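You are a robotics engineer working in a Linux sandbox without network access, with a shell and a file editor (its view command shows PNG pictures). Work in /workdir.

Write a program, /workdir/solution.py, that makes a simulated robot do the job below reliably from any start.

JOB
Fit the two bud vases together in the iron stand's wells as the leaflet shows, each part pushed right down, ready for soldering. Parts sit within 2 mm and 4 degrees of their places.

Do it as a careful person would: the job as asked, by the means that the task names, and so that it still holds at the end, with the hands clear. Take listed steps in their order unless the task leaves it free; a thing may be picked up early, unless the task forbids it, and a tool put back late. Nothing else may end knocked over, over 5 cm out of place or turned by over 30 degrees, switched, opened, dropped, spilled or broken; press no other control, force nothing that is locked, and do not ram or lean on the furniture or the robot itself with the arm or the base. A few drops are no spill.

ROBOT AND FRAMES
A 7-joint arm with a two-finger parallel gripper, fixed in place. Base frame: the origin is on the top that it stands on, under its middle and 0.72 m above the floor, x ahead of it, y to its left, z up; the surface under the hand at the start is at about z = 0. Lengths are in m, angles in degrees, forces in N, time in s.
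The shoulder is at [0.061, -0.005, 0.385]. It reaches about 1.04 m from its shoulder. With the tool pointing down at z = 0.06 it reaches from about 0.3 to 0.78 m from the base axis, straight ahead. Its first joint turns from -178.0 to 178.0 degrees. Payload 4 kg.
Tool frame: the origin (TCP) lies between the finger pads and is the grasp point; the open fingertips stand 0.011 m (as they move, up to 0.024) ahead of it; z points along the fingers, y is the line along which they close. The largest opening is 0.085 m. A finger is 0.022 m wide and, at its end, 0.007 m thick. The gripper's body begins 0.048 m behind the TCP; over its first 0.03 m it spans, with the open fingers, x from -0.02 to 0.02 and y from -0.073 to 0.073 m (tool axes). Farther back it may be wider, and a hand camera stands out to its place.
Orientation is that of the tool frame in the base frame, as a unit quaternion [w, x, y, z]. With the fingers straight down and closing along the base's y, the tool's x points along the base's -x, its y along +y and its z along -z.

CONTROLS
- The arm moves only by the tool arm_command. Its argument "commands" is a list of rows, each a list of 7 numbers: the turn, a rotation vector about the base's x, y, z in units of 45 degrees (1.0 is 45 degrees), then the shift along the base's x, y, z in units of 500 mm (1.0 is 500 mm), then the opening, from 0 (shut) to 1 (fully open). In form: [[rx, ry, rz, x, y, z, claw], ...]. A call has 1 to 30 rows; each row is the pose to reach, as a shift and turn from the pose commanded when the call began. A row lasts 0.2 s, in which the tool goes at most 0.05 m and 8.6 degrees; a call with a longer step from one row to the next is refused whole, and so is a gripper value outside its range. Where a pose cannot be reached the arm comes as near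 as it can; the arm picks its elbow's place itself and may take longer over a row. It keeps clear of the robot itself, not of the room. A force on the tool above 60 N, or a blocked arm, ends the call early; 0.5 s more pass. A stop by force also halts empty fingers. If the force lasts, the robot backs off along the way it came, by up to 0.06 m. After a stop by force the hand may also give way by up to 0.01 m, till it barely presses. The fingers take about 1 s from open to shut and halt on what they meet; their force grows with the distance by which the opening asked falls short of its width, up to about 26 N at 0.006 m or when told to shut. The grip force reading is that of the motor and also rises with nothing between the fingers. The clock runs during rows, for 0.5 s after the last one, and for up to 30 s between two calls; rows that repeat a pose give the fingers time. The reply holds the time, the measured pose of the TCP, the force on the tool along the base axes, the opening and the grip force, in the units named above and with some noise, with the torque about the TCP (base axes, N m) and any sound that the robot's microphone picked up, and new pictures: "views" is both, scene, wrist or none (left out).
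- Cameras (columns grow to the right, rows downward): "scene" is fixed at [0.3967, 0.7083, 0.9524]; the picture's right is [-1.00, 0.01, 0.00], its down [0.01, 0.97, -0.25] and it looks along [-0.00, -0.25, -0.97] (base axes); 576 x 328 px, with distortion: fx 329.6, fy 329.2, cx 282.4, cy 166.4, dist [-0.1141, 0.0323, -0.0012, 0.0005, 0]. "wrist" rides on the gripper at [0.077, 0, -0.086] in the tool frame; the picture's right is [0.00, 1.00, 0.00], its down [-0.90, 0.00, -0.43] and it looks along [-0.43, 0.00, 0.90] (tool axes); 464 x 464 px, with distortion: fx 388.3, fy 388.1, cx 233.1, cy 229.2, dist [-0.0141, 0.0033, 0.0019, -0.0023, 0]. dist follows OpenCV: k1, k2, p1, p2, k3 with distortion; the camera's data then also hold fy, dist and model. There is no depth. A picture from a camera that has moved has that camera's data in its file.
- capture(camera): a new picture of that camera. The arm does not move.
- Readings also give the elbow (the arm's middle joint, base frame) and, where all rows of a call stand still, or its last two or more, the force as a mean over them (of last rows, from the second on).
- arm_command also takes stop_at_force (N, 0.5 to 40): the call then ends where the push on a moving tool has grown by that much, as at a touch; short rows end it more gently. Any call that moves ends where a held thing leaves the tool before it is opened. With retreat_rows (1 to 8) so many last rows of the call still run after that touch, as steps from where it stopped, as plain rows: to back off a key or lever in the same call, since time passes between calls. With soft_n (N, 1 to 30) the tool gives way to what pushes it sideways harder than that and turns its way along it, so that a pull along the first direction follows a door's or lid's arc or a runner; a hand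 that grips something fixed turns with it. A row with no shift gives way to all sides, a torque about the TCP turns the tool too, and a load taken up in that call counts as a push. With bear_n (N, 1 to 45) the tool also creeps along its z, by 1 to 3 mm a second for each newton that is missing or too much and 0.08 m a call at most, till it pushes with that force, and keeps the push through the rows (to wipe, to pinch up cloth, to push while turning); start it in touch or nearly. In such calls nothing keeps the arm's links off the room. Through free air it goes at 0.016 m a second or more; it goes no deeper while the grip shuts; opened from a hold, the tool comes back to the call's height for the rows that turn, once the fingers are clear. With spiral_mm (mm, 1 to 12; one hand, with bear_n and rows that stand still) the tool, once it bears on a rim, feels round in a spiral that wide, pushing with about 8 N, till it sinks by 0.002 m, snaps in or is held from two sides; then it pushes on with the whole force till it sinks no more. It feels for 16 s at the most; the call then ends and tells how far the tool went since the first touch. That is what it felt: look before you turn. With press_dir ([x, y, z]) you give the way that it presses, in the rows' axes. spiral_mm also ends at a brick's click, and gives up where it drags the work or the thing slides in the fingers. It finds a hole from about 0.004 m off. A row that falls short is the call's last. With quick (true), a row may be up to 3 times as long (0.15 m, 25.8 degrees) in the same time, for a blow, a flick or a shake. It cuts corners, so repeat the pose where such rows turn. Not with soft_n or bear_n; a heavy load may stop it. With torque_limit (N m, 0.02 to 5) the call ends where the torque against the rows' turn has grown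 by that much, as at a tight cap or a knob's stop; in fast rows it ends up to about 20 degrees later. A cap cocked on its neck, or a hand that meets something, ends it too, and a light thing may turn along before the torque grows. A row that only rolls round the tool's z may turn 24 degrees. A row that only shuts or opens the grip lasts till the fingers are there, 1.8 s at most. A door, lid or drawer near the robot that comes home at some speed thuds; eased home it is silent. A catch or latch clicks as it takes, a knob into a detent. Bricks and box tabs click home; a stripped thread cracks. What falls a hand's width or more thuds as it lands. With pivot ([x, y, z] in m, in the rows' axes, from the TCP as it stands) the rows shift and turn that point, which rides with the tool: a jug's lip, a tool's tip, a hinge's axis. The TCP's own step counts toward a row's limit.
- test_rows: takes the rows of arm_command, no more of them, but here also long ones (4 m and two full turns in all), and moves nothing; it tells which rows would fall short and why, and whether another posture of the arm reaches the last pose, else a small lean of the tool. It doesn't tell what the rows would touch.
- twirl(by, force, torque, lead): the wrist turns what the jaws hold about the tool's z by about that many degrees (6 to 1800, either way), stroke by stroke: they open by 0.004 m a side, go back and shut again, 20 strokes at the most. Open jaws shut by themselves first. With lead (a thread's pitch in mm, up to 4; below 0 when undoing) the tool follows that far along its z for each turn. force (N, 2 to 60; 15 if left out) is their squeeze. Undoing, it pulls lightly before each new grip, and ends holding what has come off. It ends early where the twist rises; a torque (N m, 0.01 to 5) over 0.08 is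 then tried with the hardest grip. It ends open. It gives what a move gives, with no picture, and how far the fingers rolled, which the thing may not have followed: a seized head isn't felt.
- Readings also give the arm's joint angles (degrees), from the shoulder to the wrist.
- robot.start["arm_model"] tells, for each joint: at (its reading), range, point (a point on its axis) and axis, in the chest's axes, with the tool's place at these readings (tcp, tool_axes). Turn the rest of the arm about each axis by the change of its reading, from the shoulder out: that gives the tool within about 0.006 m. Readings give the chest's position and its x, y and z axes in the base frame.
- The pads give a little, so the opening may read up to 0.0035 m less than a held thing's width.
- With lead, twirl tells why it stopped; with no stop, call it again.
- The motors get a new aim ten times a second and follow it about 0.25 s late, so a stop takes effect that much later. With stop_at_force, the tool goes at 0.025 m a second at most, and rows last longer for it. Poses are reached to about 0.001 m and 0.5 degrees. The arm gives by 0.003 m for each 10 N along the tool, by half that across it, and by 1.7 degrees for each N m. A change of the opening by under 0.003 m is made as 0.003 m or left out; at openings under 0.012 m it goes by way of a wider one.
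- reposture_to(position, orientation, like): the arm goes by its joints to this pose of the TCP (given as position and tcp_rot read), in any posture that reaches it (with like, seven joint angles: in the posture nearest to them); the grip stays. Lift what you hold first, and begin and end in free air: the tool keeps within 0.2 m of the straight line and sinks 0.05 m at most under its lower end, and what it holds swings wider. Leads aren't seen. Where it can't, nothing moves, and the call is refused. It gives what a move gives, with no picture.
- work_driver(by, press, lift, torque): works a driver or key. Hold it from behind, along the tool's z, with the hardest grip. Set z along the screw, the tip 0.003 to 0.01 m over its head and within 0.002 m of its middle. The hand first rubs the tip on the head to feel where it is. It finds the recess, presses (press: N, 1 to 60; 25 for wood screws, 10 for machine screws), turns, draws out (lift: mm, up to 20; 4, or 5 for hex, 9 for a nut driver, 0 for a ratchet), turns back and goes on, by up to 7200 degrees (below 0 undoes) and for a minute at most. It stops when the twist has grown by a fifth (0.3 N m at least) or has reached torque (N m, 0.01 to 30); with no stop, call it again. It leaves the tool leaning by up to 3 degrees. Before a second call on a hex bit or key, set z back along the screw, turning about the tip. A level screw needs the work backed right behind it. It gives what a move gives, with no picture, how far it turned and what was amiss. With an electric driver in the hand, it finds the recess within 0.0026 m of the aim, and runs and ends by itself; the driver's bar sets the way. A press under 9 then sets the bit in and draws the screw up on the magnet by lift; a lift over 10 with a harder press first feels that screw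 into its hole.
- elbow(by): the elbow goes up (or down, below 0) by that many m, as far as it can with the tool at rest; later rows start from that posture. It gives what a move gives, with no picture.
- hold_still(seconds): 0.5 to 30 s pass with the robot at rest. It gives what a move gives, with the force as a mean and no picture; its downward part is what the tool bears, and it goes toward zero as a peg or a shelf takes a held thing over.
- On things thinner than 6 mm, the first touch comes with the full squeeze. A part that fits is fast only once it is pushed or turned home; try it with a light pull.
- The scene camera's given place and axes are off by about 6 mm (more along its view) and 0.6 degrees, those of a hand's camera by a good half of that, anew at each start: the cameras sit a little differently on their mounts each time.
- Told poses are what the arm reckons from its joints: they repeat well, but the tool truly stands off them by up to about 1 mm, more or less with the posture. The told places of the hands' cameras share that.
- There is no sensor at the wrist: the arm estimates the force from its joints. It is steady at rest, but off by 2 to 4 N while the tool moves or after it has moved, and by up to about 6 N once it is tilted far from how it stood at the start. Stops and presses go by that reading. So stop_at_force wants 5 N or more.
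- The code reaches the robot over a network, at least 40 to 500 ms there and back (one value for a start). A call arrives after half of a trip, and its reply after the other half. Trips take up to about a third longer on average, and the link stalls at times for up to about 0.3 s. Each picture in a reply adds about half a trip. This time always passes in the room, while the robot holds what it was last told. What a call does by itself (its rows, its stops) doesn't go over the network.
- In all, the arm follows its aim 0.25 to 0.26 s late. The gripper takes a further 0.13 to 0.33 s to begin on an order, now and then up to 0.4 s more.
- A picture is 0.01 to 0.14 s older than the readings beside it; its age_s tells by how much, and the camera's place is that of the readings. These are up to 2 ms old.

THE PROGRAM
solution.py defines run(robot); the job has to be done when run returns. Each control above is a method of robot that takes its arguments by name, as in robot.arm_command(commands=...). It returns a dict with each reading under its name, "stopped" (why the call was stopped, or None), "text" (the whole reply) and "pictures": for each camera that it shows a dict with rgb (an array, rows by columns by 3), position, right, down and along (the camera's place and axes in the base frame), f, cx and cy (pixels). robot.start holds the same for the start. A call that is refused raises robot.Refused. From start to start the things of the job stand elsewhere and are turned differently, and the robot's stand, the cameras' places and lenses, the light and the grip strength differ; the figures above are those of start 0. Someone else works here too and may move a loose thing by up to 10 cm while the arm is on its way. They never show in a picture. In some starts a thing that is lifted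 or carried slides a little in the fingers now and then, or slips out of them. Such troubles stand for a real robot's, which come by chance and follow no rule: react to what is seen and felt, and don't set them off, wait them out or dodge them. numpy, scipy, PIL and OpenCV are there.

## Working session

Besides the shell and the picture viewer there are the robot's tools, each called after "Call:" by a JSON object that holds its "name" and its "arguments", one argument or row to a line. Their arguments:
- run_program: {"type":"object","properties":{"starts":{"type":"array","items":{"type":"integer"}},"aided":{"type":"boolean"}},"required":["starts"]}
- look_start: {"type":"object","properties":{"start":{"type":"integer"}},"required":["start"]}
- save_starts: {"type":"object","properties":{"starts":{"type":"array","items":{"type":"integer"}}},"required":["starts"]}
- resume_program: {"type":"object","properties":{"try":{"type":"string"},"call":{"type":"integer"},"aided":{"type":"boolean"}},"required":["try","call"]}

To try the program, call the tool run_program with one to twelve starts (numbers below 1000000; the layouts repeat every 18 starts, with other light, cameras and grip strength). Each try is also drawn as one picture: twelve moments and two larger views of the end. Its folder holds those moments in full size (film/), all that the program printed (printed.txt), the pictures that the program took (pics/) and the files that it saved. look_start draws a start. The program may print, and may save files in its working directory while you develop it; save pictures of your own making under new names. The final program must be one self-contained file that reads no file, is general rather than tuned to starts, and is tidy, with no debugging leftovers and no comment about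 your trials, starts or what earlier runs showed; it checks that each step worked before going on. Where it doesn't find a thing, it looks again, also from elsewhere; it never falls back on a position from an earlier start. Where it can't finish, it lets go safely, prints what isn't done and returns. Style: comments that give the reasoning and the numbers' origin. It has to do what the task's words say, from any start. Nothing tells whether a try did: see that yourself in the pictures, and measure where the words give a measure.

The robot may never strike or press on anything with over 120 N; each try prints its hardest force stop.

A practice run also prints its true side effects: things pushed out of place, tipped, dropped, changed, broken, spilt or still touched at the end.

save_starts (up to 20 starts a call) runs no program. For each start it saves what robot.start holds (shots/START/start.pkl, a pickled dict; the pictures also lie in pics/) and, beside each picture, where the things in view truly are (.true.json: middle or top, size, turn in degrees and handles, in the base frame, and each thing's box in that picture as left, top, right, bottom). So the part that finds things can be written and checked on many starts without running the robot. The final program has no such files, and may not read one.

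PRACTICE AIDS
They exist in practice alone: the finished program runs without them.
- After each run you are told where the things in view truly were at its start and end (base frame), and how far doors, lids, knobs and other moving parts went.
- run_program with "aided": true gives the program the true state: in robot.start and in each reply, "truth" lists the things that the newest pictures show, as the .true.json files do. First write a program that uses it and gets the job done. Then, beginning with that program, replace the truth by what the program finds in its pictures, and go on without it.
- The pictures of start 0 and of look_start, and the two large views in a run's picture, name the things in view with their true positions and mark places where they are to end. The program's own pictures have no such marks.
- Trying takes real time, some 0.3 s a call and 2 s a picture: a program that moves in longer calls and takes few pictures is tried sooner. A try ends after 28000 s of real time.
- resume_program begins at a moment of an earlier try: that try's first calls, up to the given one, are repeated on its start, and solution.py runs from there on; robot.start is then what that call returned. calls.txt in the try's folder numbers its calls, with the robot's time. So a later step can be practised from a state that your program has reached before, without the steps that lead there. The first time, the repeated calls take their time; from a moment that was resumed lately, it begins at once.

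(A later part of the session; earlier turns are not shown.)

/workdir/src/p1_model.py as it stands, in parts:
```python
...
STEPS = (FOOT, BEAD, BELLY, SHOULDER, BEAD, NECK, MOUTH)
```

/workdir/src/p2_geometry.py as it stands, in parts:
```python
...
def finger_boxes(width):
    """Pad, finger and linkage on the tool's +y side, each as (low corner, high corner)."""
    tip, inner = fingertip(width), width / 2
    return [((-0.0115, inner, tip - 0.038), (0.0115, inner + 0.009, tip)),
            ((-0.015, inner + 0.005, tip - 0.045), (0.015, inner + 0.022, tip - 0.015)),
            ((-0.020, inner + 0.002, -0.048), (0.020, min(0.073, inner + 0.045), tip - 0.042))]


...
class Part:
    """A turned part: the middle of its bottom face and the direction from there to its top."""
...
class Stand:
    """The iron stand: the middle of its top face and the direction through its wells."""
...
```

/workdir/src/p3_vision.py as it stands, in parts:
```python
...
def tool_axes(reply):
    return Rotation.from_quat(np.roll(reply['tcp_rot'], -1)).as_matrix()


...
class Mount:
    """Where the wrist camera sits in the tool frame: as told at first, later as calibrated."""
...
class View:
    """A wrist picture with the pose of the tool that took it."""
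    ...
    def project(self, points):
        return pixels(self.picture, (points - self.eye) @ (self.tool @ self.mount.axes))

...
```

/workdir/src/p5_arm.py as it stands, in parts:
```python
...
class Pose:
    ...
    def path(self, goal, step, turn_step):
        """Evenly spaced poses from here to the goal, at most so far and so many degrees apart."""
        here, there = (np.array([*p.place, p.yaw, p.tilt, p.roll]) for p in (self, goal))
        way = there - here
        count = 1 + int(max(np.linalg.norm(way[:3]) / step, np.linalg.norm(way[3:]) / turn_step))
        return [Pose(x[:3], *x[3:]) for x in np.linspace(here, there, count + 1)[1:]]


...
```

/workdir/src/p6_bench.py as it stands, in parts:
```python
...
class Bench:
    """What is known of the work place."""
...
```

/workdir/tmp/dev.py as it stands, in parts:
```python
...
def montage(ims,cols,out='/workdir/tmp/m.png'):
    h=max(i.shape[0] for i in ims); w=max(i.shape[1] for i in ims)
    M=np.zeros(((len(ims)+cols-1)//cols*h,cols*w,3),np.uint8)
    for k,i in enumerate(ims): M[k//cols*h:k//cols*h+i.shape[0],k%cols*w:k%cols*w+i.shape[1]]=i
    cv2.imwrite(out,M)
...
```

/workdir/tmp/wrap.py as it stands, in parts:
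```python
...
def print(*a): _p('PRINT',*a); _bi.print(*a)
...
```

```bash
cd /workdir; for s in 0 2 5; do grep -h '!\|done\|cpu\|==' runs/010_start$s/dbg.txt | cut -c1-200 | uniq -f2; echo; done | grep -v 'crowd 0.0'
```

```text
  94.4 #30 == foot [-114.  100.   36.] lean 0 h 39 yaw 0 tilt 0 open 31 crowd 2.5
 146.4 #60   done foot -1 est off [0.1 0.1] like 0.57 ('true off', array([0.6, 0.8]), 'z', 0.028, 'tilt', 0) [ 0.4 -0. ]
 146.4 #61 == foot [125. 104.  36.] lean 0 h 39 yaw 0 tilt 0 open 31 crowd 2.5
 198.4 #91   done foot 1 est off [0.  0.3] like 0.68 ('true off', array([0.3, 1.1]), 'z', 0.028, 'tilt', 0) [ 0.4 -0. ]
 198.4 #91 == bead [-44.  66.  17.] lean 0 None
 198.4 #92 == bead [-115.    5.   17.] lean 0 h 5 yaw -70 tilt 0 open 46 crowd 2.5
 251.4 #123   done bead -1 est off [0.5 0.1] like 0.49 ('true off', array([0.6, 0.8]), 'z', 0.056, 'tilt', 0) [ 0.4 -0. ]
 251.4 #123 == bead [-44.  66.  17.] lean 0 None
 251.4 #124 == bead [128. -18.  17.] lean 0 h 5 yaw 60 tilt 0 open 46 crowd 2.5
 255.2 #127 == bead [127. -18.  17.] lean 0 h 5 yaw 50 tilt 0 open 46 crowd 2.5
 304.4 #155   done bead 1 est off [ 0. -0.] like 0.74 ('true off', array([1.3, 0.1]), 'z', 0.056, 'tilt', 0) [ 0.4 -0. ]
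 304.4 #156 == belly [-225.  -70.   55.] lean 0 h 71 yaw -50 tilt 0 open 72 crowd 2.5
 358.8 #186   done belly -1 est off [0.6 0.1] like 0.44 ('true off', array([0.6, 0.8]), 'z', 0.066, 'tilt', 0) [ 0.4 -0. ]
 358.8 #187 == belly [226. -70.  54.] lean 0 h 71 yaw 50 tilt 0 open 72 crowd 2.5
 363.4 #190 == belly [224. -70.  54.] lean 0 h 71 yaw 50 tilt 0 open 72 crowd 2.5
 413.7 #217   done belly 1 est off [0.2 0.2] like 0.64 ('true off', array([1.3, 0.1]), 'z', 0.066, 'tilt', 0) [ 0.4 -0. ]
 413.7 #218 == shoulder [-78. -89.  36.] lean 0 h 40 yaw 70 tilt 0 open 31 crowd 2.5
 446.6 #237 == shoulder [110. -90.  36.] lean 0 h 40 yaw -70 tilt 0 open 31 crowd 2.5
 456.1 #241 == shoulder [110. -89.  36.] lean 0 h 40 yaw -70 tilt 0 open 31 crowd 2.5
 503.3 #268   done shoulder -1 est off [ 0.3 -0. ] like 0.46 ('true off', array([ 0.6, -0.2]), 'z', 0.144, 'tilt', 0) [ 0.4 -0. ]
 503.3 #269 == shoulder [-145.  -34.   36.] lean 0 h 40 yaw -50 tilt 0 open 31 crowd 2.5
 558.3 #300   done shoulder 1 est off [-0.1  0.3] like 0.65 ('true off', array([0.3, 0.1]), 'z', 0.144, 'tilt', 0) [ 0.4 -0. ]
 558.3 #300 == bead [-44.  66.  17.] lean 0 None
 558.3 #301 == bead [175.   5.  17.] lean 0 h 5 yaw 70 tilt 0 open 46 crowd 2.5
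 568.0 #306 == bead [174.   5.  17.] lean 0 h 5 yaw 60 tilt 0 open 46 crowd 2.5
 615.3 #332   done bead -1 est off [ 0.4 -0.3] like 0.52 ('true off', array([ 0.6, -0.2]), 'z', 0.173, 'tilt', 0) [ 0.4 -0. ]
 615.3 #332 == bead [-44.  66.  17.] lean 0 None
 714.6 #377   ! short [ 54.1 -55.9  -0.4] time_s: 714.6 position: [0.4385, 0.5903, 0.2996] tcp_rot: [-0.003, 0.924, 0.383, 0.002] force: [-2.8, 0.3, -1.8] wrist_torque: [-0.11, -0.52, -0.03] width: 0.
 719.4 #379   ! short [145.9 -88.1  -1.4] time_s: 719.4 position: [0.3361, 0.6461, 0.2986] tcp_rot: [0.0, 0.879, 0.477, 0.005] force: [-3.2, -0.7, -1.5] wrist_torque: [0.06, -0.72, -0.16] width: 0.084
 720.5 #380 == bead [-44.  66.  17.] lean 0 None
 772.0 #402   ! short [ 45.4 -48.9  -0.7] time_s: 772.0 position: [0.4298, 0.5973, 0.2993] tcp_rot: [-0.004, 0.923, 0.384, 0.002] force: [-1.6, -0.6, -1.4] wrist_torque: [0.13, -0.33, -0.02] width: 0.
 776.2 #404   ! short [149.2 -87.8  -1.7] time_s: 776.2 position: [0.3394, 0.6464, 0.2983] tcp_rot: [-0.004, 0.881, 0.473, 0.005] force: [-2.4, 0.6, -0.3] wrist_torque: [-0.02, -0.5, 0.02] width: 0.08
 777.3 #405 == bead [-44.  66.  17.] lean 0 None
 827.2 #427   ! short [ 45.5 -49.   -0.8] time_s: 827.2 position: [0.4299, 0.5972, 0.2992] tcp_rot: [-0.002, 0.924, 0.382, 0.003] force: [-2.5, 0.4, -1.4] wrist_torque: [0.04, -0.57, -0.02] width: 0.0
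 831.5 #429   ! short [149.  -87.4  -2. ] time_s: 831.5 position: [0.3392, 0.6468, 0.298] tcp_rot: [-0.004, 0.882, 0.47, 0.005] force: [-4.3, -0.4, -1.7] wrist_torque: [0.02, -0.7, -0.18] width: 0.084
 832.5 #430 == bead [-44.  66.  17.] lean 0 None
 884.0 #452   ! short [ 46.  -49.6  -1.3] time_s: 884.0 position: [0.4304, 0.5966, 0.2987] tcp_rot: [-0.002, 0.923, 0.384, 0.002] force: [-4.1, -1.2, -0.8] wrist_torque: [0.17, -0.69, 0.1] width: 0.08
 888.0 #454   ! short [149.  -87.7  -1.6] time_s: 888.0 position: [0.3392, 0.6465, 0.2984] tcp_rot: [-0.003, 0.881, 0.473, 0.004] force: [-1.9, 0.8, -1.0] wrist_torque: [-0.25, -0.39, -0.06] width: 0.
 889.0 #455 == bead [-44.  66.  17.] lean 0 None
 892.4 #456 PRINT Not done: still to be fitted are 2 x neck, 2 x mouth, 1 x bead.
 892.4 #456 cpu 111

  36.4 #20 == foot [  59. -100.   36.] lean 0 h 39 yaw -80 tilt 0 open 31 crowd 2.5
  92.0 #51   done foot -1 est off [-0. -0.] like 0.68 ('true off', array([0.1, 1.1]), 'z', 0.028, 'tilt', 0) [0.2 0.1]
  92.0 #52 == foot [144. 102.  36.] lean 0 h 39 yaw 0 tilt 0 open 31 crowd 2.5
 136.3 #82   done foot 1 est off [0.3 0.2] like 0.74 ('true off', array([0.2, 0.1]), 'z', 0.028, 'tilt', 0) [0.2 0.1]
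 136.3 #83 == bead [24. 68. 17.] lean 0 h 5 yaw 0 tilt 0 open 46 crowd 2.5
 181.1 #113   done bead -1 est off [0.  0.2] like 0.79 ('true off', array([0.1, 1.1]), 'z', 0.056, 'tilt', 0) [0.2 0.1]
 181.1 #114 == bead [112.  19.  17.] lean 0 h 5 yaw 70 tilt 0 open 46 crowd 2.5
 227.6 #145   done bead 1 est off [-0.  0.] like 0.79 ('true off', array([0.2, 0.1]), 'z', 0.056, 'tilt', 0) [0.2 0.1]
 227.6 #146 == belly [225. -70.  55.] lean 0 h 71 yaw 50 tilt 0 open 72 crowd 2.5
 277.0 #176   done belly -1 est off [-0.2  0. ] like 0.71 ('true off', array([0.1, 1.1]), 'z', 0.066, 'tilt', 0) [0.2 0.1]
 277.0 #177 == belly [-252. -109.   55.] lean 0 h 71 yaw 0 tilt 0 open 72 crowd 2.5
 281.7 #180 == belly [-252. -108.   54.] lean 0 h 71 yaw 0 tilt 0 open 72 crowd 2.5
 325.1 #207   done belly 1 est off [-0.   0.2] like 0.83 ('true off', array([0.2, 0.1]), 'z', 0.066, 'tilt', 0) [0.2 0.1]
 325.1 #208 == shoulder [-105.  -92.   36.] lean 0 h 40 yaw -70 tilt 0 open 31 crowd 2.5
 329.4 #212 == shoulder [-105.  -92.   36.] lean 0 h 40 yaw 70 tilt 0 open 31 crowd 2.5
 371.1 #239   done shoulder -1 est off [ 0.  -0.2] like 0.65 ('true off', array([0.1, 0.1]), 'z', 0.144, 'tilt', 0) [0.2 0.1]
 371.1 #240 == shoulder [140. -70.  36.] lean 0 h 40 yaw 50 tilt 0 open 31 crowd 2.5
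 417.1 #271   done shoulder 1 est off [-0.2  0.1] like 0.77 ('true off', array([0.2, 0.1]), 'z', 0.144, 'tilt', 0) [0.2 0.1]
 417.1 #272 == bead [175.   5.  17.] lean 0 h 5 yaw 0 tilt 0 open 46 crowd 2.5
 464.1 #302   done bead -1 est off [ 0.1 -0.1] like 0.75 ('true off', array([0.1, 0.1]), 'z', 0.173, 'tilt', 0) [0.2 0.1]
 464.1 #303 == bead [-226.  -22.   17.] lean 0 h 5 yaw 0 tilt 0 open 46 crowd 2.5
 470.0 #307 == bead [-225.  -22.   17.] lean 0 h 5 yaw 0 tilt 0 open 46 crowd 2.5
 510.3 #333   done bead 1 est off [-0.   0.1] like 0.82 ('true off', array([0.2, 0.1]), 'z', 0.173, 'tilt', 0) [0.2 0.1]
 510.3 #334 == neck [-117.    5.   34.] lean 0 h 35 yaw -60 tilt 10 open 40 crowd 2.5
 557.1 #365   done neck -1 est off [ 0.1 -0.1] like 0.62 ('true off', array([0.1, 0.1]), 'z', 0.183, 'tilt', 0) [0.2 0.1]
 557.1 #366 == neck [217.  45.  34.] lean 0 h 35 yaw 0 tilt 0 open 40 crowd 2.5
 602.7 #396   done neck 1 est off [0.1 0.3] like 0.78 ('true off', array([0.2, 0.1]), 'z', 0.183, 'tilt', 0) [0.2 0.1]
 602.7 #397 == mouth [-225.   75.   26.] lean 0 h 27 yaw 0 tilt 0 open 62 crowd 2.5
 648.8 #427   done mouth -1 est off [-0.  0.] like 0.66 ('true off', array([0.1, 1.1]), 'z', 0.219, 'tilt', 0) [0.2 0.1]
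 648.8 #428 == mouth [248. 106.  26.] lean 0 h 27 yaw 70 tilt 0 open 62 crowd 2.5
 697.1 #459   done mouth 1 est off [-0.   0.2] like 0.80 ('true off', array([0.2, 0.1]), 'z', 0.219, 'tilt', 0) [0.2 0.1]
 704.7 #462   done mouth -1 est off [0. 0.] like 0.71 ('true off', array([0.1, 1.1]), 'z', 0.219, 'tilt', 0) [0.2 0.1]
 712.3 #465   done mouth 1 est off [0.1 0.3] like 0.80 ('true off', array([0.2, 0.1]), 'z', 0.219, 'tilt', 0) [0.2 0.1]
 715.7 #466 cpu 62

  34.6 #20 == foot [156. 101.  36.] lean 0 h 39 yaw 0 tilt 0 open 31 crowd 2.5
  83.3 #50   done foot -1 est off [ 0.  -0.3] like 0.57 ('true off', array([ 1.5, -0.6]), 'z', 0.028, 'tilt', 0) [ 1.5 -0.6]
  83.3 #51 == foot [-157.  101.   36.] lean 0 h 39 yaw 0 tilt 0 open 31 crowd 2.5
 124.8 #81   done foot 1 est off [ 0.  -0.1] like 0.70 ('true off', array([ 1.6, -0.6]), 'z', 0.028, 'tilt', 0) [ 1.5 -0.6]
 124.8 #82 == bead [28. 67. 17.] lean 0 h 5 yaw 0 tilt 0 open 39 crowd 10.0
 166.8 #112   done bead -1 est off [ 0.1 -0.2] like 0.65 ('true off', array([ 1.5, -0.6]), 'z', 0.056, 'tilt', 0) [ 1.5 -0.6]
 166.8 #113 == bead [78. 78. 17.] lean 0 h 5 yaw 0 tilt 0 open 46 crowd 2.5
 209.2 #143   done bead 1 est off [ 0.1 -0.3] like 0.68 ('true off', array([ 1.6, -1.6]), 'z', 0.056, 'tilt', 0) [ 1.5 -0.6]
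 209.2 #144 == belly [213.  -4.  55.] lean 0 h 71 yaw 0 tilt 0 open 72 crowd 2.5
 252.8 #173   done belly -1 est off [ 0.3 -0.2] like 0.54 ('true off', array([ 1.5, -0.6]), 'z', 0.066, 'tilt', 0) [ 1.5 -0.6]
 252.8 #174 == belly [-254.   98.   54.] lean 0 h 71 yaw -50 tilt 0 open 72 crowd 2.5
 259.4 #178 == belly [-253.   98.   54.] lean 0 h 71 yaw 0 tilt 0 open 72 crowd 2.5
 302.7 #206   done belly 1 est off [ 0.1 -0.2] like 0.67 ('true off', array([ 1.6, -1.6]), 'z', 0.066, 'tilt', 0) [ 1.5 -0.6]
 302.7 #207 == shoulder [-127.  -52.   36.] lean 0 h 40 yaw 10 tilt 0 open 31 crowd 2.5
 308.6 #211 == shoulder [-125.  -52.   36.] lean 0 h 40 yaw 10 tilt 0 open 31 crowd 2.5
 344.9 #237   done shoulder -1 est off [ 0.1 -0.4] like 0.49 ('true off', array([ 1.5, -0.6]), 'z', 0.144, 'tilt', 0) [ 1.5 -0.6]
 344.9 #238 == shoulder [158. -91.  36.] lean 0 h 40 yaw -70 tilt 0 open 31 crowd 2.5
 353.2 #243 == shoulder [158. -91.  36.] lean 0 h 40 yaw 70 tilt 0 open 31 crowd 2.5
 396.7 #271   done shoulder 1 est off [-0.  -0.1] like 0.73 ('true off', array([ 1.6, -0.6]), 'z', 0.144, 'tilt', 0) [ 1.5 -0.6]
 396.7 #272 == bead [-112.   24.   17.] lean 0 h 5 yaw -60 tilt 10 open 46 crowd 2.5
 400.7 #276 == bead [-111.   24.   17.] lean 0 h 5 yaw -60 tilt 10 open 46 crowd 2.5
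 441.2 #303   done bead -1 est off [ 0.  -0.6] like 0.43 ('true off', array([ 1.5, -0.6]), 'z', 0.173, 'tilt', 0) [ 1.5 -0.6]
 441.2 #304 == bead [115.   5.  17.] lean 0 h 5 yaw 70 tilt 10 open 46 crowd 2.5
 445.0 #308 == bead [114.   5.  17.] lean 0 h 5 yaw 70 tilt 10 open 46 crowd 2.5
 485.7 #335   done bead 1 est off [ 0.3 -0.1] like 0.59 ('true off', array([ 1.6, -1.6]), 'z', 0.173, 'tilt', 0) [ 1.5 -0.6]
 485.7 #340 == neck [ 60. -67.  34.] lean 0 h 35 yaw -60 tilt -40 open 33 crowd 10.0
 532.9 #375   done neck -1 est off [ 0.2 -0.3] like 0.52 ('true off', array([ 1.5, -0.6]), 'z', 0.183, 'tilt', 0) [ 1.5 -0.6]
 532.9 #376 == neck [-235.    5.   34.] lean 0 h 35 yaw -50 tilt 0 open 40 crowd 2.5
 579.5 #426   ! short [ -0.9  -0.2 -33.1] time_s: 579.5 position: [0.5575, 0.1304, 0.2646] tcp_rot: [0.002, 0.953, -0.301, -0.003] force: [0.3, -0.7, 0.9] wrist_torque: [0.09, 0.14, -0.04] width: 0.08
 580.2 #427   done neck 1 est off [-0.1  0.1] like 0.67 ('true off', array([ 0.6, -0.6]), 'z', 0.183, 'tilt', 0) [ 1.5 -0.6]
 580.2 #428 == mouth [-73. 110.  26.] lean 0 h 27 yaw 0 tilt 0 open 62 crowd 2.5
 584.7 #432 == mouth [-74. 111.  26.] lean 0 h 27 yaw 0 tilt 0 open 62 crowd 2.5
 622.3 #458   done mouth -1 est off [-0.  -0.3] like 0.65 ('true off', array([0.5, 0.4]), 'z', 0.219, 'tilt', 0) [ 1.5 -0.6]
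 622.3 #459 == mouth [225.  75.  26.] lean 0 h 27 yaw 120 tilt 0 open 62 crowd 1.0
 627.6 #463 == mouth [223.  77.  26.] lean 0 h 27 yaw 70 tilt 0 open 62 crowd 1.0
 667.9 #508   ! short [ -1.   -0.7 -19.4] time_s: 667.9 position: [0.5574, 0.1299, 0.2973] tcp_rot: [0.0, 0.956, -0.292, -0.002] force: [0.7, -0.2, 1.2] wrist_torque: [0.05, 0.21, -0.01] width: 0.0851
 668.7 #509   done mouth 1 est off [0.  0.3] like 0.63 ('true off', array([1.6, 0.4]), 'z', 0.219, 'tilt', 0) [ 1.5 -0.6]
 673.8 #511   done mouth -1 est off [-0.1 -0.3] like 0.69 ('true off', array([0.5, 0.4]), 'z', 0.219, 'tilt', 0) [ 1.5 -0.6]
 679.3 #513   ! short [ -1.1 -27.7  -0.2] time_s: 679.3 position: [0.5573, 0.1029, 0.3165] tcp_rot: [0.0, 0.947, -0.321, 0.001] force: [0.4, -1.1, 1.8] wrist_torque: [0.0, 0.23, -0.02] width: 0.0851 g
 680.0 #514   done mouth 1 est off [0.2 0.4] like 0.66 ('true off', array([1.6, 0.4]), 'z', 0.219, 'tilt', 0) [ 1.5 -0.6]
 682.0 #515 cpu 62
```

```bash
cd /workdir; sed -n '/ 485.7 #335/,/ 584.7/p' runs/010_start5/dbg.txt | cut -c1-170 | uniq | head -70
cat >> tmp/dev.py <<'E'
KN={k.name:k for k in STEPS}
def loadnew(d):
    """list of (reply, state, view) of a run made with the wrapper"""
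    L=pickle.load(open(d+'/log.pkl','rb'))
    files=[f for f in sorted(glob.glob(d+'/pics/*_wrist.png'),key=lambda f:int(os.path.basename(f).split('_')[0])) if not os.path.basename(f).startswith('000_')]
    out=[]
    assert len(files)==len(L),(len(files),len(L))
    return [(l,s,f) for (t,l,s),f in zip(L,files)]
def mkview(item,mount=None):
    l,s,f=item; l['pictures']['wrist']['rgb']=cv2.imread(f)[:,:,::-1].copy()
    m=Mount(l)
    m.told_axes=TOLD.get(os.path.dirname(f),m.told_axes)
    m.place,m.axes=mount or s['mount']
    return View(l,m)
TOLD={}
def mkpart(t): return Part(KN[t[0]],t[1],t[2])
def mkbench(s):
    b=Bench(Stand(*s['stand'])); b.loose=[mkpart(t) for t in s['loose']]; b.vases={k:[mkpart(t) for t in v] for k,v in s['vases'].items()}; return b
E
cat > tmp/x.py <<'E'
exec(open('/workdir/tmp/dev.py').read())
L=loadnew('/workdir/runs/010_start2'); ims=[]
for it in (L[8],[x for x in L if abs(x[0]['width']-.046)<.003][0],[x for x in L if abs(x[0]['width']-.031)<.002][2]):
    v=mkview(it); print(v.width)
    im=cv2.resize((255*(v.picture['rgb'][:,:,::-1]/255.)**.5).astype(np.uint8),None,fx=3,fy=3,interpolation=cv2.INTER_CUBIC)
    for (lo,hi),col in zip(finger_boxes(v.width),((0,255,0),(0,0,255),(255,0,0))):
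        C=np.array(list(product(*zip(lo,hi)))); uv=(v.project(v.tcp+C@v.tool.T)+.5)*3
        for i in range(8):
            for b in (1,2,4):
                if i&b==0: cv2.line(im,tuple(uv[i].astype(int)),tuple(uv[i+b].astype(int)),col,1)
    ims.append(im[750:])
montage(ims,1)
E
python3 tmp/x.py
```

```text
 485.7 #335   done bead 1 est off [ 0.3 -0.1] like 0.59 ('true off', array([ 1.6, -1.6]), 'z', 0.173, 'tilt', 0) [ 1.5 -0.6]
 485.7 #336   unreachable [490.5 146.2  52.4] 130 10
 485.7 #337   unreachable [490.  147.5  53.3] 120 20
 485.7 #338   unreachable [490.  147.5  53.3] 120 20
 485.7 #339   unreachable [489.3 148.7  53.4] 120 30
 485.7 #340 == neck [ 60. -67.  34.] lean 0 h 35 yaw -60 tilt -40 open 33 crowd 10.0
 489.8 #343   confirm moved [0.2 0.1 0. ] like 0.68 err [-1.4 -1.1  0. ] tilt 0
 489.8 #344   unreachable [490.2 147.6  53.3] 120 20
 489.8 #345   unreachable [490.2 147.6  53.3] 120 20
 489.8 #346   unreachable [489.5 148.8  53.4] 120 30
 489.8 #347 == neck [ 60. -67.  34.] lean 0 h 35 yaw -60 tilt -40 open 33 crowd 10.0
 495.5 #351   confirm moved [ 0.1 -0.1  0. ] like 0.70 err [-1.3 -1.1  0. ] tilt 0
 499.7 #354   confirm moved [ 0. -0.  0.] like 0.64 err [-1.2 -1.   0. ] tilt 0
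 502.3 #356   width 0.0201 31.6
 503.1 #357   held [-0.2  0.1  7. ] lean 0.0 like 0.65 err [-1.3 -1.4  0. ] tilt 0 z 12.0 F [0.8, 0.9, 3.5]
 513.2 #363   held [0.1 0.  6.8] lean 0.6 like 0.79 err [-1.1  0.1  0.3] tilt 0 z 251.4 F [0.5, -0.3, -0.3]
 513.2 #363   aim -1 [ 0. -0.  0.] seat z 182.7 yaw 90 tilt -39.7 roll -0.0
 518.2 #366   held [0.4 0.  6.4] lean 0.4 like 0.76 err [-1.1  0.5  0.6] tilt 1 z 207.6 F [0.7, -0.6, 1.6]
 523.1 #368   touch True base z 183.7 [0.1, -0.2, 1.6]
 526.3 #371   held [0.5 0.1 6.2] lean 0.4 like 0.73 err [-0.7 -0.1  0.8] tilt 1 z 183.9 F [0.6, -0.9, 0.1]
 532.9 #375   done neck -1 est off [ 0.2 -0.3] like 0.52 ('true off', array([ 1.5, -0.6]), 'z', 0.183, 'tilt', 0) [ 1.5 -0.6]
 532.9 #376 == neck [-235.    5.   34.] lean 0 h 35 yaw -50 tilt 0 open 40 crowd 2.5
 540.9 #380   confirm moved [0.7 0.1 0. ] like 0.59 err [-1.  -0.3  0. ] tilt 0
 540.9 #381 == neck [-235.    5.   34.] lean 0 h 35 yaw -50 tilt 0 open 40 crowd 2.5
 544.1 #384   confirm moved [-0.2  0.1  0. ] like 0.53 err [-1.2 -0.4  0. ] tilt 0
 548.1 #387   confirm moved [-0.1  0.3  0. ] like 0.52 err [-1.5 -0.2  0. ] tilt 0
 550.8 #389   width 0.0205 32.0
 551.6 #390   held [-0.3 -0.1  4.1] lean 0.0 like 0.64 err [-1.6 -0.3  0. ] tilt 0 z 12.0 F [0.8, -1.1, 1.7]
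 552.6 #392   unreachable [558.3 130.3 221.8] -90 0
 552.6 #393   unreachable [558.3 130.3 221.8] -90 0
 552.6 #394   unreachable [558.2 130.3 221.8] -100 0
 552.6 #395   unreachable [558.3 130.3 221.8] -80 0
 552.6 #396   unreachable [558.2 130.3 221.8] -100 0
 552.6 #397   unreachable [558.3 130.3 221.8] -80 0
 552.6 #398   unreachable [558.2 130.3 221.8] -110 0
 552.6 #399   unreachable [558.4 130.3 221.8] -70 0
 552.6 #400   unreachable [558.2 130.3 221.8] -110 0
 552.6 #401   unreachable [558.4 130.3 221.8] -70 0
 552.6 #402   unreachable [558.1 130.4 221.8] -120 0
 552.6 #403   unreachable [558.4 130.3 221.8] -60 0
 552.6 #404   unreachable [558.1 130.4 221.8] -120 0
 552.6 #405   unreachable [558.4 130.3 221.8] -60 0
 552.6 #406   unreachable [558.1 130.4 221.8] -130 0
 552.6 #407   unreachable [558.5 130.3 221.8] -50 0
 552.6 #408   unreachable [558.1 130.4 221.8] -130 0
 552.6 #409   unreachable [558.5 130.3 221.8] -50 0
 552.6 #410   unreachable [558.6 130.3 221.8] -40 0
 552.6 #411   unreachable [558.6 130.3 221.8] -40 0
 561.4 #415   held [ 0.3 -0.1  3.4] lean 0.2 like 0.70 err [-0.9  0.2  1. ] tilt 1 z 252.1 F [0.7, -2.9, -0.3]
 561.4 #415   aim 1 [0. 0. 0.] seat z 182.7 yaw -30 tilt 0.1 roll -0.1
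 566.3 #418   held [ 0.5 -0.   3.2] lean 0.4 like 0.71 err [-0.4  0.   1. ] tilt 0 z 207.1 F [0.2, 0.0, 2.2]
 571.2 #420   touch True base z 183.9 [1.1, 0.0, 2.3]
 574.3 #423   held [0.4 0.  3.3] lean 0.6 like 0.69 err [-0.6 -0.6  0.7] tilt 0 z 183.8 F [0.2, 0.4, 1.0]
 579.5 #426   ! short [ -0.9  -0.2 -33.1] time_s: 579.5 position: [0.5575, 0.1304, 0.2646] tcp_rot: [0.002, 0.953, -0.301, -0.003] force: [0.3, -0.7, 0.9] wrist_torque: [
 580.2 #427   done neck 1 est off [-0.1  0.1] like 0.67 ('true off', array([ 0.6, -0.6]), 'z', 0.183, 'tilt', 0) [ 1.5 -0.6]
 580.2 #428 == mouth [-73. 110.  26.] lean 0 h 27 yaw 0 tilt 0 open 62 crowd 2.5
 584.7 #431   confirm moved [ 0.6 -1.   0. ] like 0.68 err [-0.9 -0.1  0. ] tilt 0
0.0853
0.0465
0.0315
```

View /workdir/tmp/m.png

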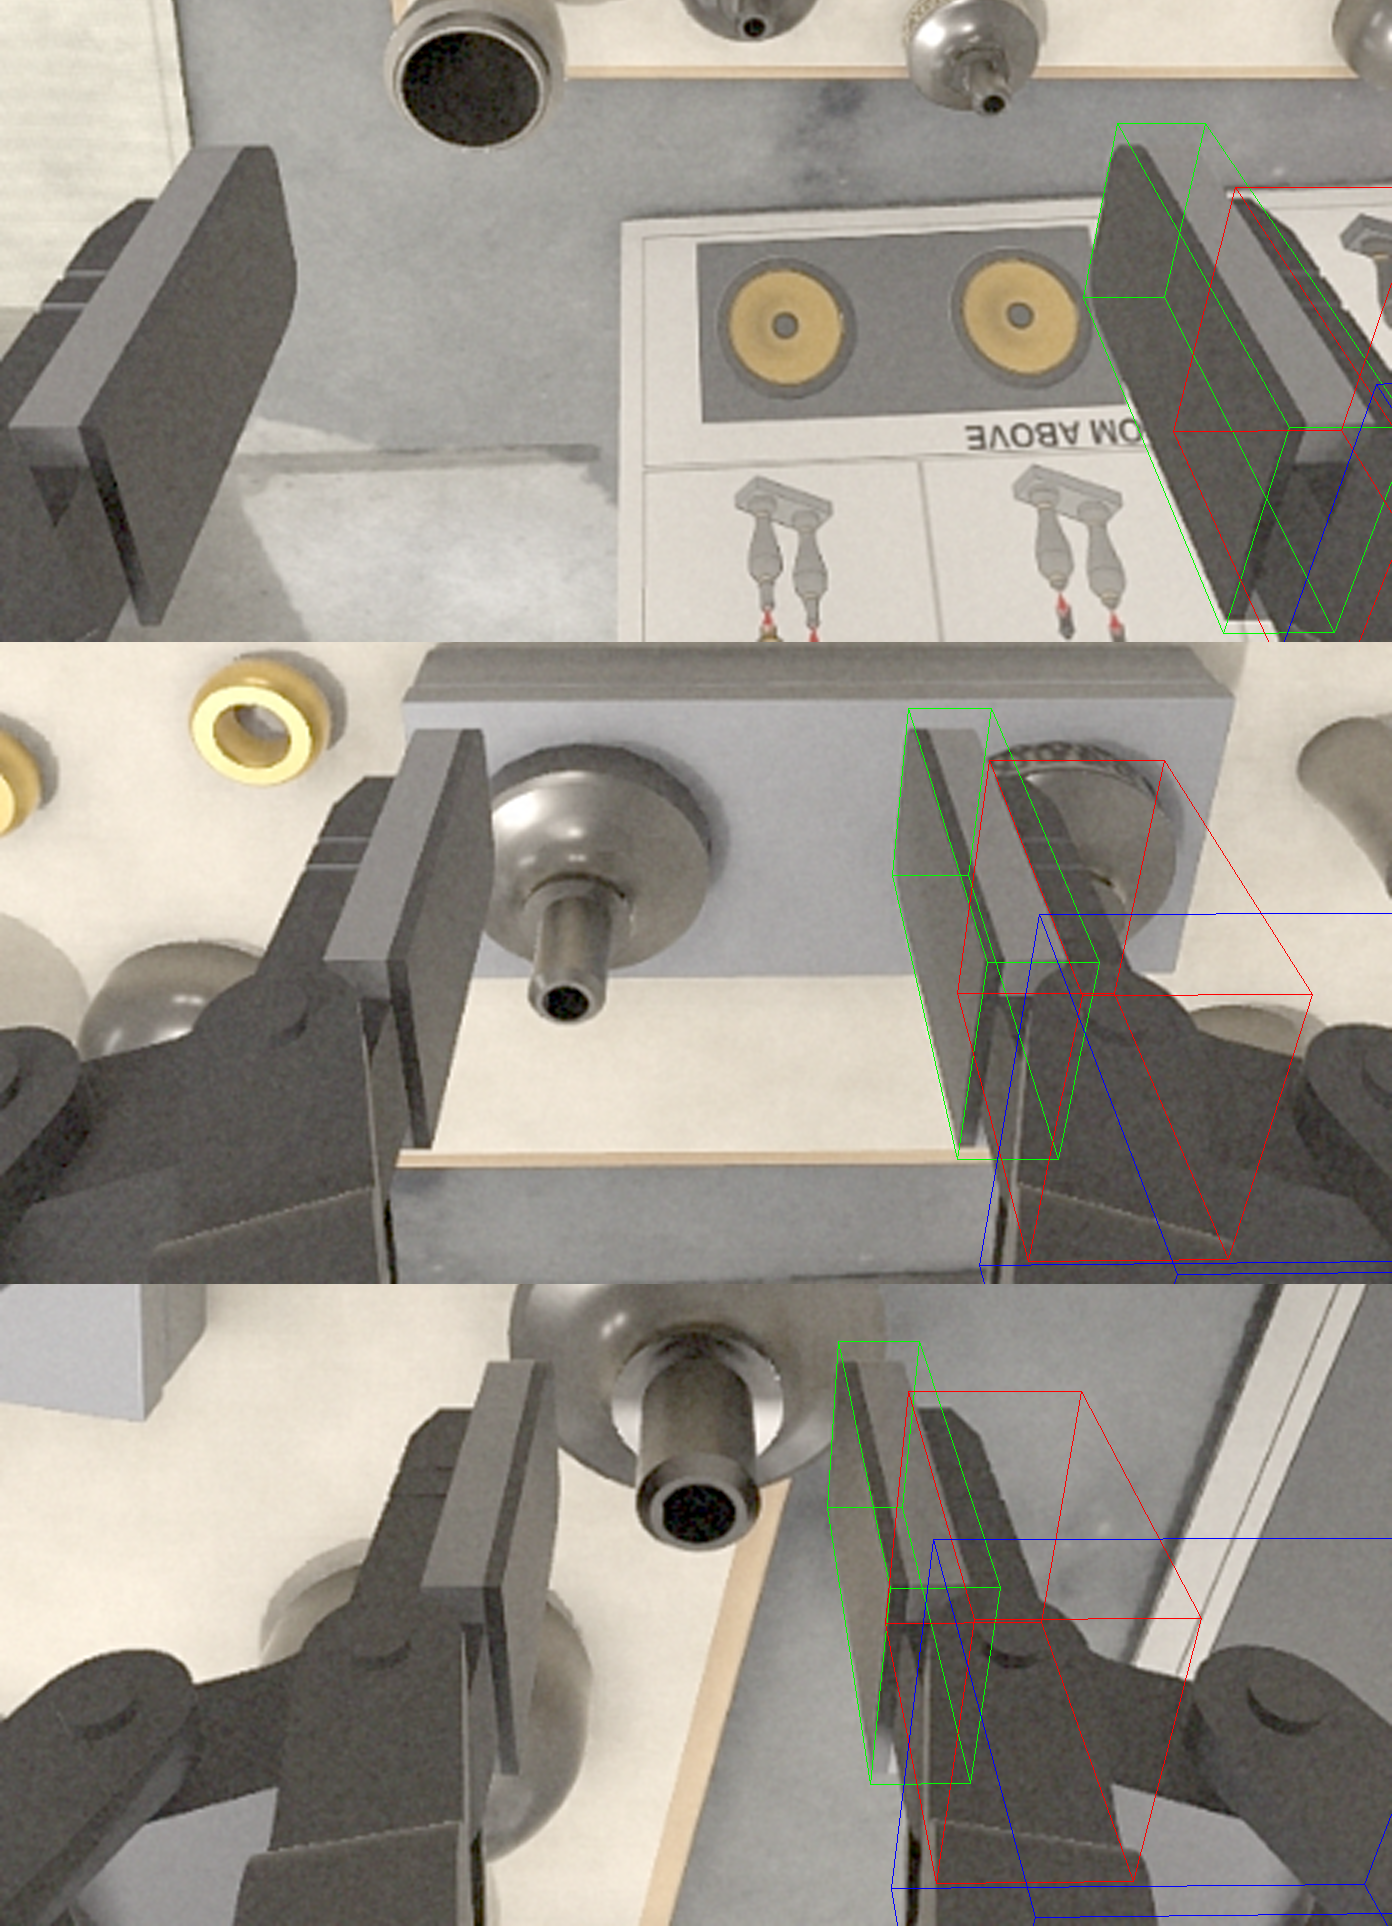

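```bash
cd /workdir; cat > tmp/x.py <<'E'
exec(open('/workdir/tmp/dev.py').read())
np.set_printoptions(precision=0)
for d in ('010_start5',):
  L=pickle.load(open(f'/workdir/runs/{d}/log.pkl','rb'))
  for t,l,s in L:
    e=Rotation.from_matrix(tool_axes(l)*[1,-1,-1]).as_euler('ZXY',degrees=True)
    if s['stack'][-3] in('inspect','bring','follow') or l['time_s']>440 : print(l['time_s'],s['stack'][-3:-1],np.array(l['position'])*1e3,e,np.array(l['joint angles']),l["joints allow a turn about the tool's z of"],np.array(l['elbow'])*1e3)
st=pickle.load(open('/workdir/shots/5/start.pkl','rb')); print(st['joint angles']); print([j['range'] for j in st['arm_model']['joints']] if 'joints' in st['arm_model'] else st['arm_model'])
E
python3 tmp/x.py | awk 'NR<12 || NR>20'
```

```text
63.4 ['bring', 'follow'] [559.   6. 167.] [90. -0.  0.] [-17.  45. -29.  93.  28.  49.  66.] [310.0, -130.0] [343. -91. 683.]
104.9 ['bring', 'follow'] [558. 165. 167.] [-90.   0.   0.] [ 30.  45.  20.  89. -18.  49. -93.] [110.0, -330.0] [321. 143. 682.]
146.4 ['bring', 'follow'] [559.   6. 160.] [90. -0.  0.] [-17.  46. -30.  94.  29.  48.  65.] [310.0, -130.0] [346. -96. 678.]
188.6 ['bring', 'follow'] [558. 165. 160.] [-90.  -0.  -0.] [ 30.  46.  20.  89. -18.  49. -93.] [110.0, -330.0] [325. 145. 678.]
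230.9 ['bring', 'follow'] [559.   6. 213.] [90.  0. -1.] [-18.  41. -30.  91.  23.  54.  70.] [310.0, -130.0] [320. -90. 703.]
280.8 ['bring', 'follow'] [558. 165. 213.] [-90.  -1.   0.] [ 28.  41.  16.  86. -13.  56. -97.] [110.0, -330.0] [307. 122. 702.]
326.4 ['bring', 'follow'] [559.   6. 266.] [90. -0. -0.] [-19.  37. -33.  87.  22.  62.  71.] [310.0, -130.0] [296. -89. 721.]
377.9 ['bring', 'follow'] [559. 165. 267.] [-90.   0.   0.] [  23.   36.    8.   83.   -6.   62. -103.] [110.0, -330.0] [290.  91. 725.]
421.5 ['bring', 'follow'] [558.   9. 279.] [90. -0. 10.] [-14.  38. -36.  86.  34.  68.  59.] [310.0, -140.0] [306. -70. 719.]
441.2 ['new', 'inspect'] [558.  41. 252.] [90.  0.  0.] [-19.  40. -40.  88.  28.  62.  62.] [310.0, -140.0] [314. -93. 707.]
445.0 ['new', 'confirm'] [563. 200. 133.] [70.  0. -0.] [  6.  53. -29.  85.  30.  50.  26.] [270.0, -170.0] [392.  26. 642.]
499.7 ['new', 'confirm'] [489. 149.  52.] [-60.   0. -40.] [  63.   64.   29.  103.   24.   31. -129.] [120.0, -340.0] [238. 336. 566.]
503.1 ['build', 'pick'] [489. 149.  52.] [-60.   0. -40.] [  63.   64.   29.  103.   24.   31. -129.] [120.0, -340.0] [238. 336. 566.]
513.2 ['bring', 'follow'] [558.   1. 292.] [ 90.   0. -40.] [   8.   50.   55.   84.  115. -101.  -34.] [140.0, -220.0] [384.  35. 651.]
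518.2 ['fit', 'follow'] [558.  37. 247.] [ 90.   0. -39.] [ 12.  52.  54.  89. 112. -95. -32.] [140.0, -220.0] [391.  62. 637.]
526.3 ['fit', 'follow'] [559.  36. 223.] [ 90.   0. -39.] [ 11.  54.  52.  90. 111. -93. -30.] [150.0, -250.0] [400.  59. 626.]
532.9 ['new', 'inspect'] [558.  41. 298.] [90.  0.  0.] [ 43.  48.  73.  86. 134. -80. -57.] [130.0, -260.0] [297. 207. 665.]
540.9 ['new', 'confirm'] [ 563. -149.  146.] [-50.   0.   0.] [  22.   75.   85.   91.  105.  -85. -162.] [10.0, -360.0] [443. 139. 488.]
544.1 ['new', 'confirm'] [ 564. -150.   96.] [-50.   0.   0.] [  21.   79.   82.   91.  101.  -82. -161.] [10.0, -360.0] [451. 139. 457.]
548.1 ['new', 'confirm'] [ 564. -149.   51.] [-50.   0.   0.] [  21.   83.   79.   91.   96.  -79. -160.] [10.0, -360.0] [455. 138. 428.]
551.6 ['build', 'pick'] [ 564. -149.   51.] [-50.   0.   0.] [  21.   83.   79.   91.   96.  -79. -160.] [10.0, -360.0] [455. 138. 428.]
561.4 ['bring', 'follow'] [528. 148. 290.] [-30.  -0.   0.] [  59.   65.   99.   89.  115.  -99. -175.] [0.0, -360.0] [271. 321. 557.]
566.3 ['fit', 'follow'] [558. 130. 245.] [-30.  -0.   0.] [  54.   70.   96.   87.  110.  -97. -174.] [0.0, -360.0] [306. 313. 522.]
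574.3 ['fit', 'follow'] [558. 131. 222.] [-30.  -0.   0.] [  54.   72.   96.   89.  108.  -96. -173.] [0.0, -360.0] [308. 318. 507.]
580.2 ['new', 'inspect'] [558. 130. 265.] [-35.  -0.   0.] [  50.   82.  117.   86.   97. -117. -176.] [0.0, -360.0] [341. 310. 436.]
584.7 ['new', 'confirm'] [668.  12. 130.] [ 0.  0. -0.] [  32.   83.   90.   70.   96.  -93. -141.] [30.0, -320.0] [423. 208. 431.]
587.7 ['new', 'confirm'] [669.  12.  94.] [ 0.  0. -0.] [  31.   86.   88.   71.   95.  -90. -140.] [30.0, -320.0] [424. 209. 412.]
591.7 ['new', 'confirm'] [669.  12.  50.] [ 0.  0. -0.] [  31.   89.   86.   71.   92.  -87. -140.] [30.0, -310.0] [425. 209. 384.]
595.6 ['build', 'pick'] [669.  12.  50.] [ 0.  0. -0.] [  31.   89.   86.   71.   92.  -87. -140.] [30.0, -310.0] [425. 209. 384.]
603.2 ['bring', 'follow'] [558.   6. 325.] [90.  0. -0.] [ 41.  55.  90.  84. 125. -93. -46.] [140.0, -260.0] [329. 220. 622.]
608.2 ['fit', 'follow'] [559.  40. 280.] [90.  0.  0.] [ 45.  59.  88.  88. 122. -90. -48.] [130.0, -260.0] [324. 249. 598.]
616.4 ['fit', 'follow'] [559.  40. 257.] [90.  0.  0.] [ 45.  60.  86.  90. 120. -87. -47.] [130.0, -260.0] [328. 252. 589.]
622.3 ['new', 'inspect'] [558.  40. 317.] [90. -0. -0.] [ 45.  55.  88.  85. 125. -92. -50.] [130.0, -260.0] [315. 238. 621.]
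627.6 ['new', 'confirm'] [633. 311. 130.] [120.  -0.  -0.] [ 52.  76.  73.  57. 110. -84. -58.] [110.0, -260.0] [320. 317. 478.]
632.0 ['new', 'confirm'] [635. 309.  94.] [70. -0. -0.] [  52.   81.   76.   57.  106.  -83. -107.] [60.0, -290.0] [323. 323. 447.]
636.2 ['new', 'confirm'] [635. 309.  49.] [70. -0. -0.] [  52.   85.   75.   57.  103.  -80. -107.] [60.0, -290.0] [326. 325. 418.]
639.7 ['build', 'pick'] [635. 309.  50.] [70. -0. -0.] [  52.   85.   75.   57.  103.  -80. -107.] [60.0, -290.0] [326. 325. 418.]
649.7 ['bring', 'follow'] [528. 148. 325.] [-30.   0.  -0.] [  58.   65.  105.   86.  115. -105. -175.] [0.0, -360.0] [275. 319. 557.]
654.7 ['fit', 'follow'] [558. 130. 280.] [-30.  -0.   0.] [  53.   70.  101.   84.  110. -103. -174.] [0.0, -360.0] [309. 309. 527.]
663.1 ['fit', 'follow'] [559. 131. 257.] [-30.  -0.   0.] [  53.   71.  100.   86.  109. -101. -174.] [0.0, -360.0] [310. 313. 516.]
668.7 ['new', 'inspect'] [558. 130. 298.] [-34.   0.   0.] [  50.   78.  116.   83.  100. -117. -175.] [0.0, -360.0] [337. 305. 469.]
673.8 ['new', 'inspect'] [558.  41. 316.] [90. -0. -0.] [ 45.  51.  82.  85. 130. -87. -53.] [130.0, -260.0] [302. 225. 646.]
680.0 ['new', 'inspect'] [557. 103. 316.] [-37.   0.  -0.] [  48.   75.  117.   83.  103. -117. -175.] [0.0, -360.0] [347. 291. 486.]
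[-12.7, 34.7, -44.6, 100.3, 28.4, 57.0, 137.3]
{'at': [-12.73, 34.68, -44.61, 100.32, 28.42, 56.99, 137.33], 'range': [[-175.0, 175.0], [-126.0, 126.0], [-175.0, 175.0], [2.0, 145.0], [-175.0, 175.0], [-117.0, 117.0], [-175.0, 175.0]], 'point': [[0.06, 0.0, -0.1283], [0.0588, -0.0052, 0.0], [0.1742, -0.0378, 0.173], [0.2883, -0.059, 0.3486], [0.4138, 0.0649, 0.2374], [0.4788, 0.1254, 0.1796], [0.4785, 0.1255, 0.0121]], 'axis': [[0.0, 0.0, 1.0], [0.2204, 0.9754, 0.0], [-0.5549, 0.1254, -0.8224], [-0.4065, 0.8217, 0.3996], [-0.6147, -0.5695, 0.5458], [-0.6792, 0.7339, 0.0008], [0.0014, 0.0002, 1.0]], 'slides': [False, False, False, False, False, False, False], 'tcp': [0.4783, 0.1255, -0.1299], 'tool_axes': [[-1.0, -0.002, 0.0014], [-0.002, 1.0, -0.0002], [-0.0014, -0.0002, -1.0]]}
```

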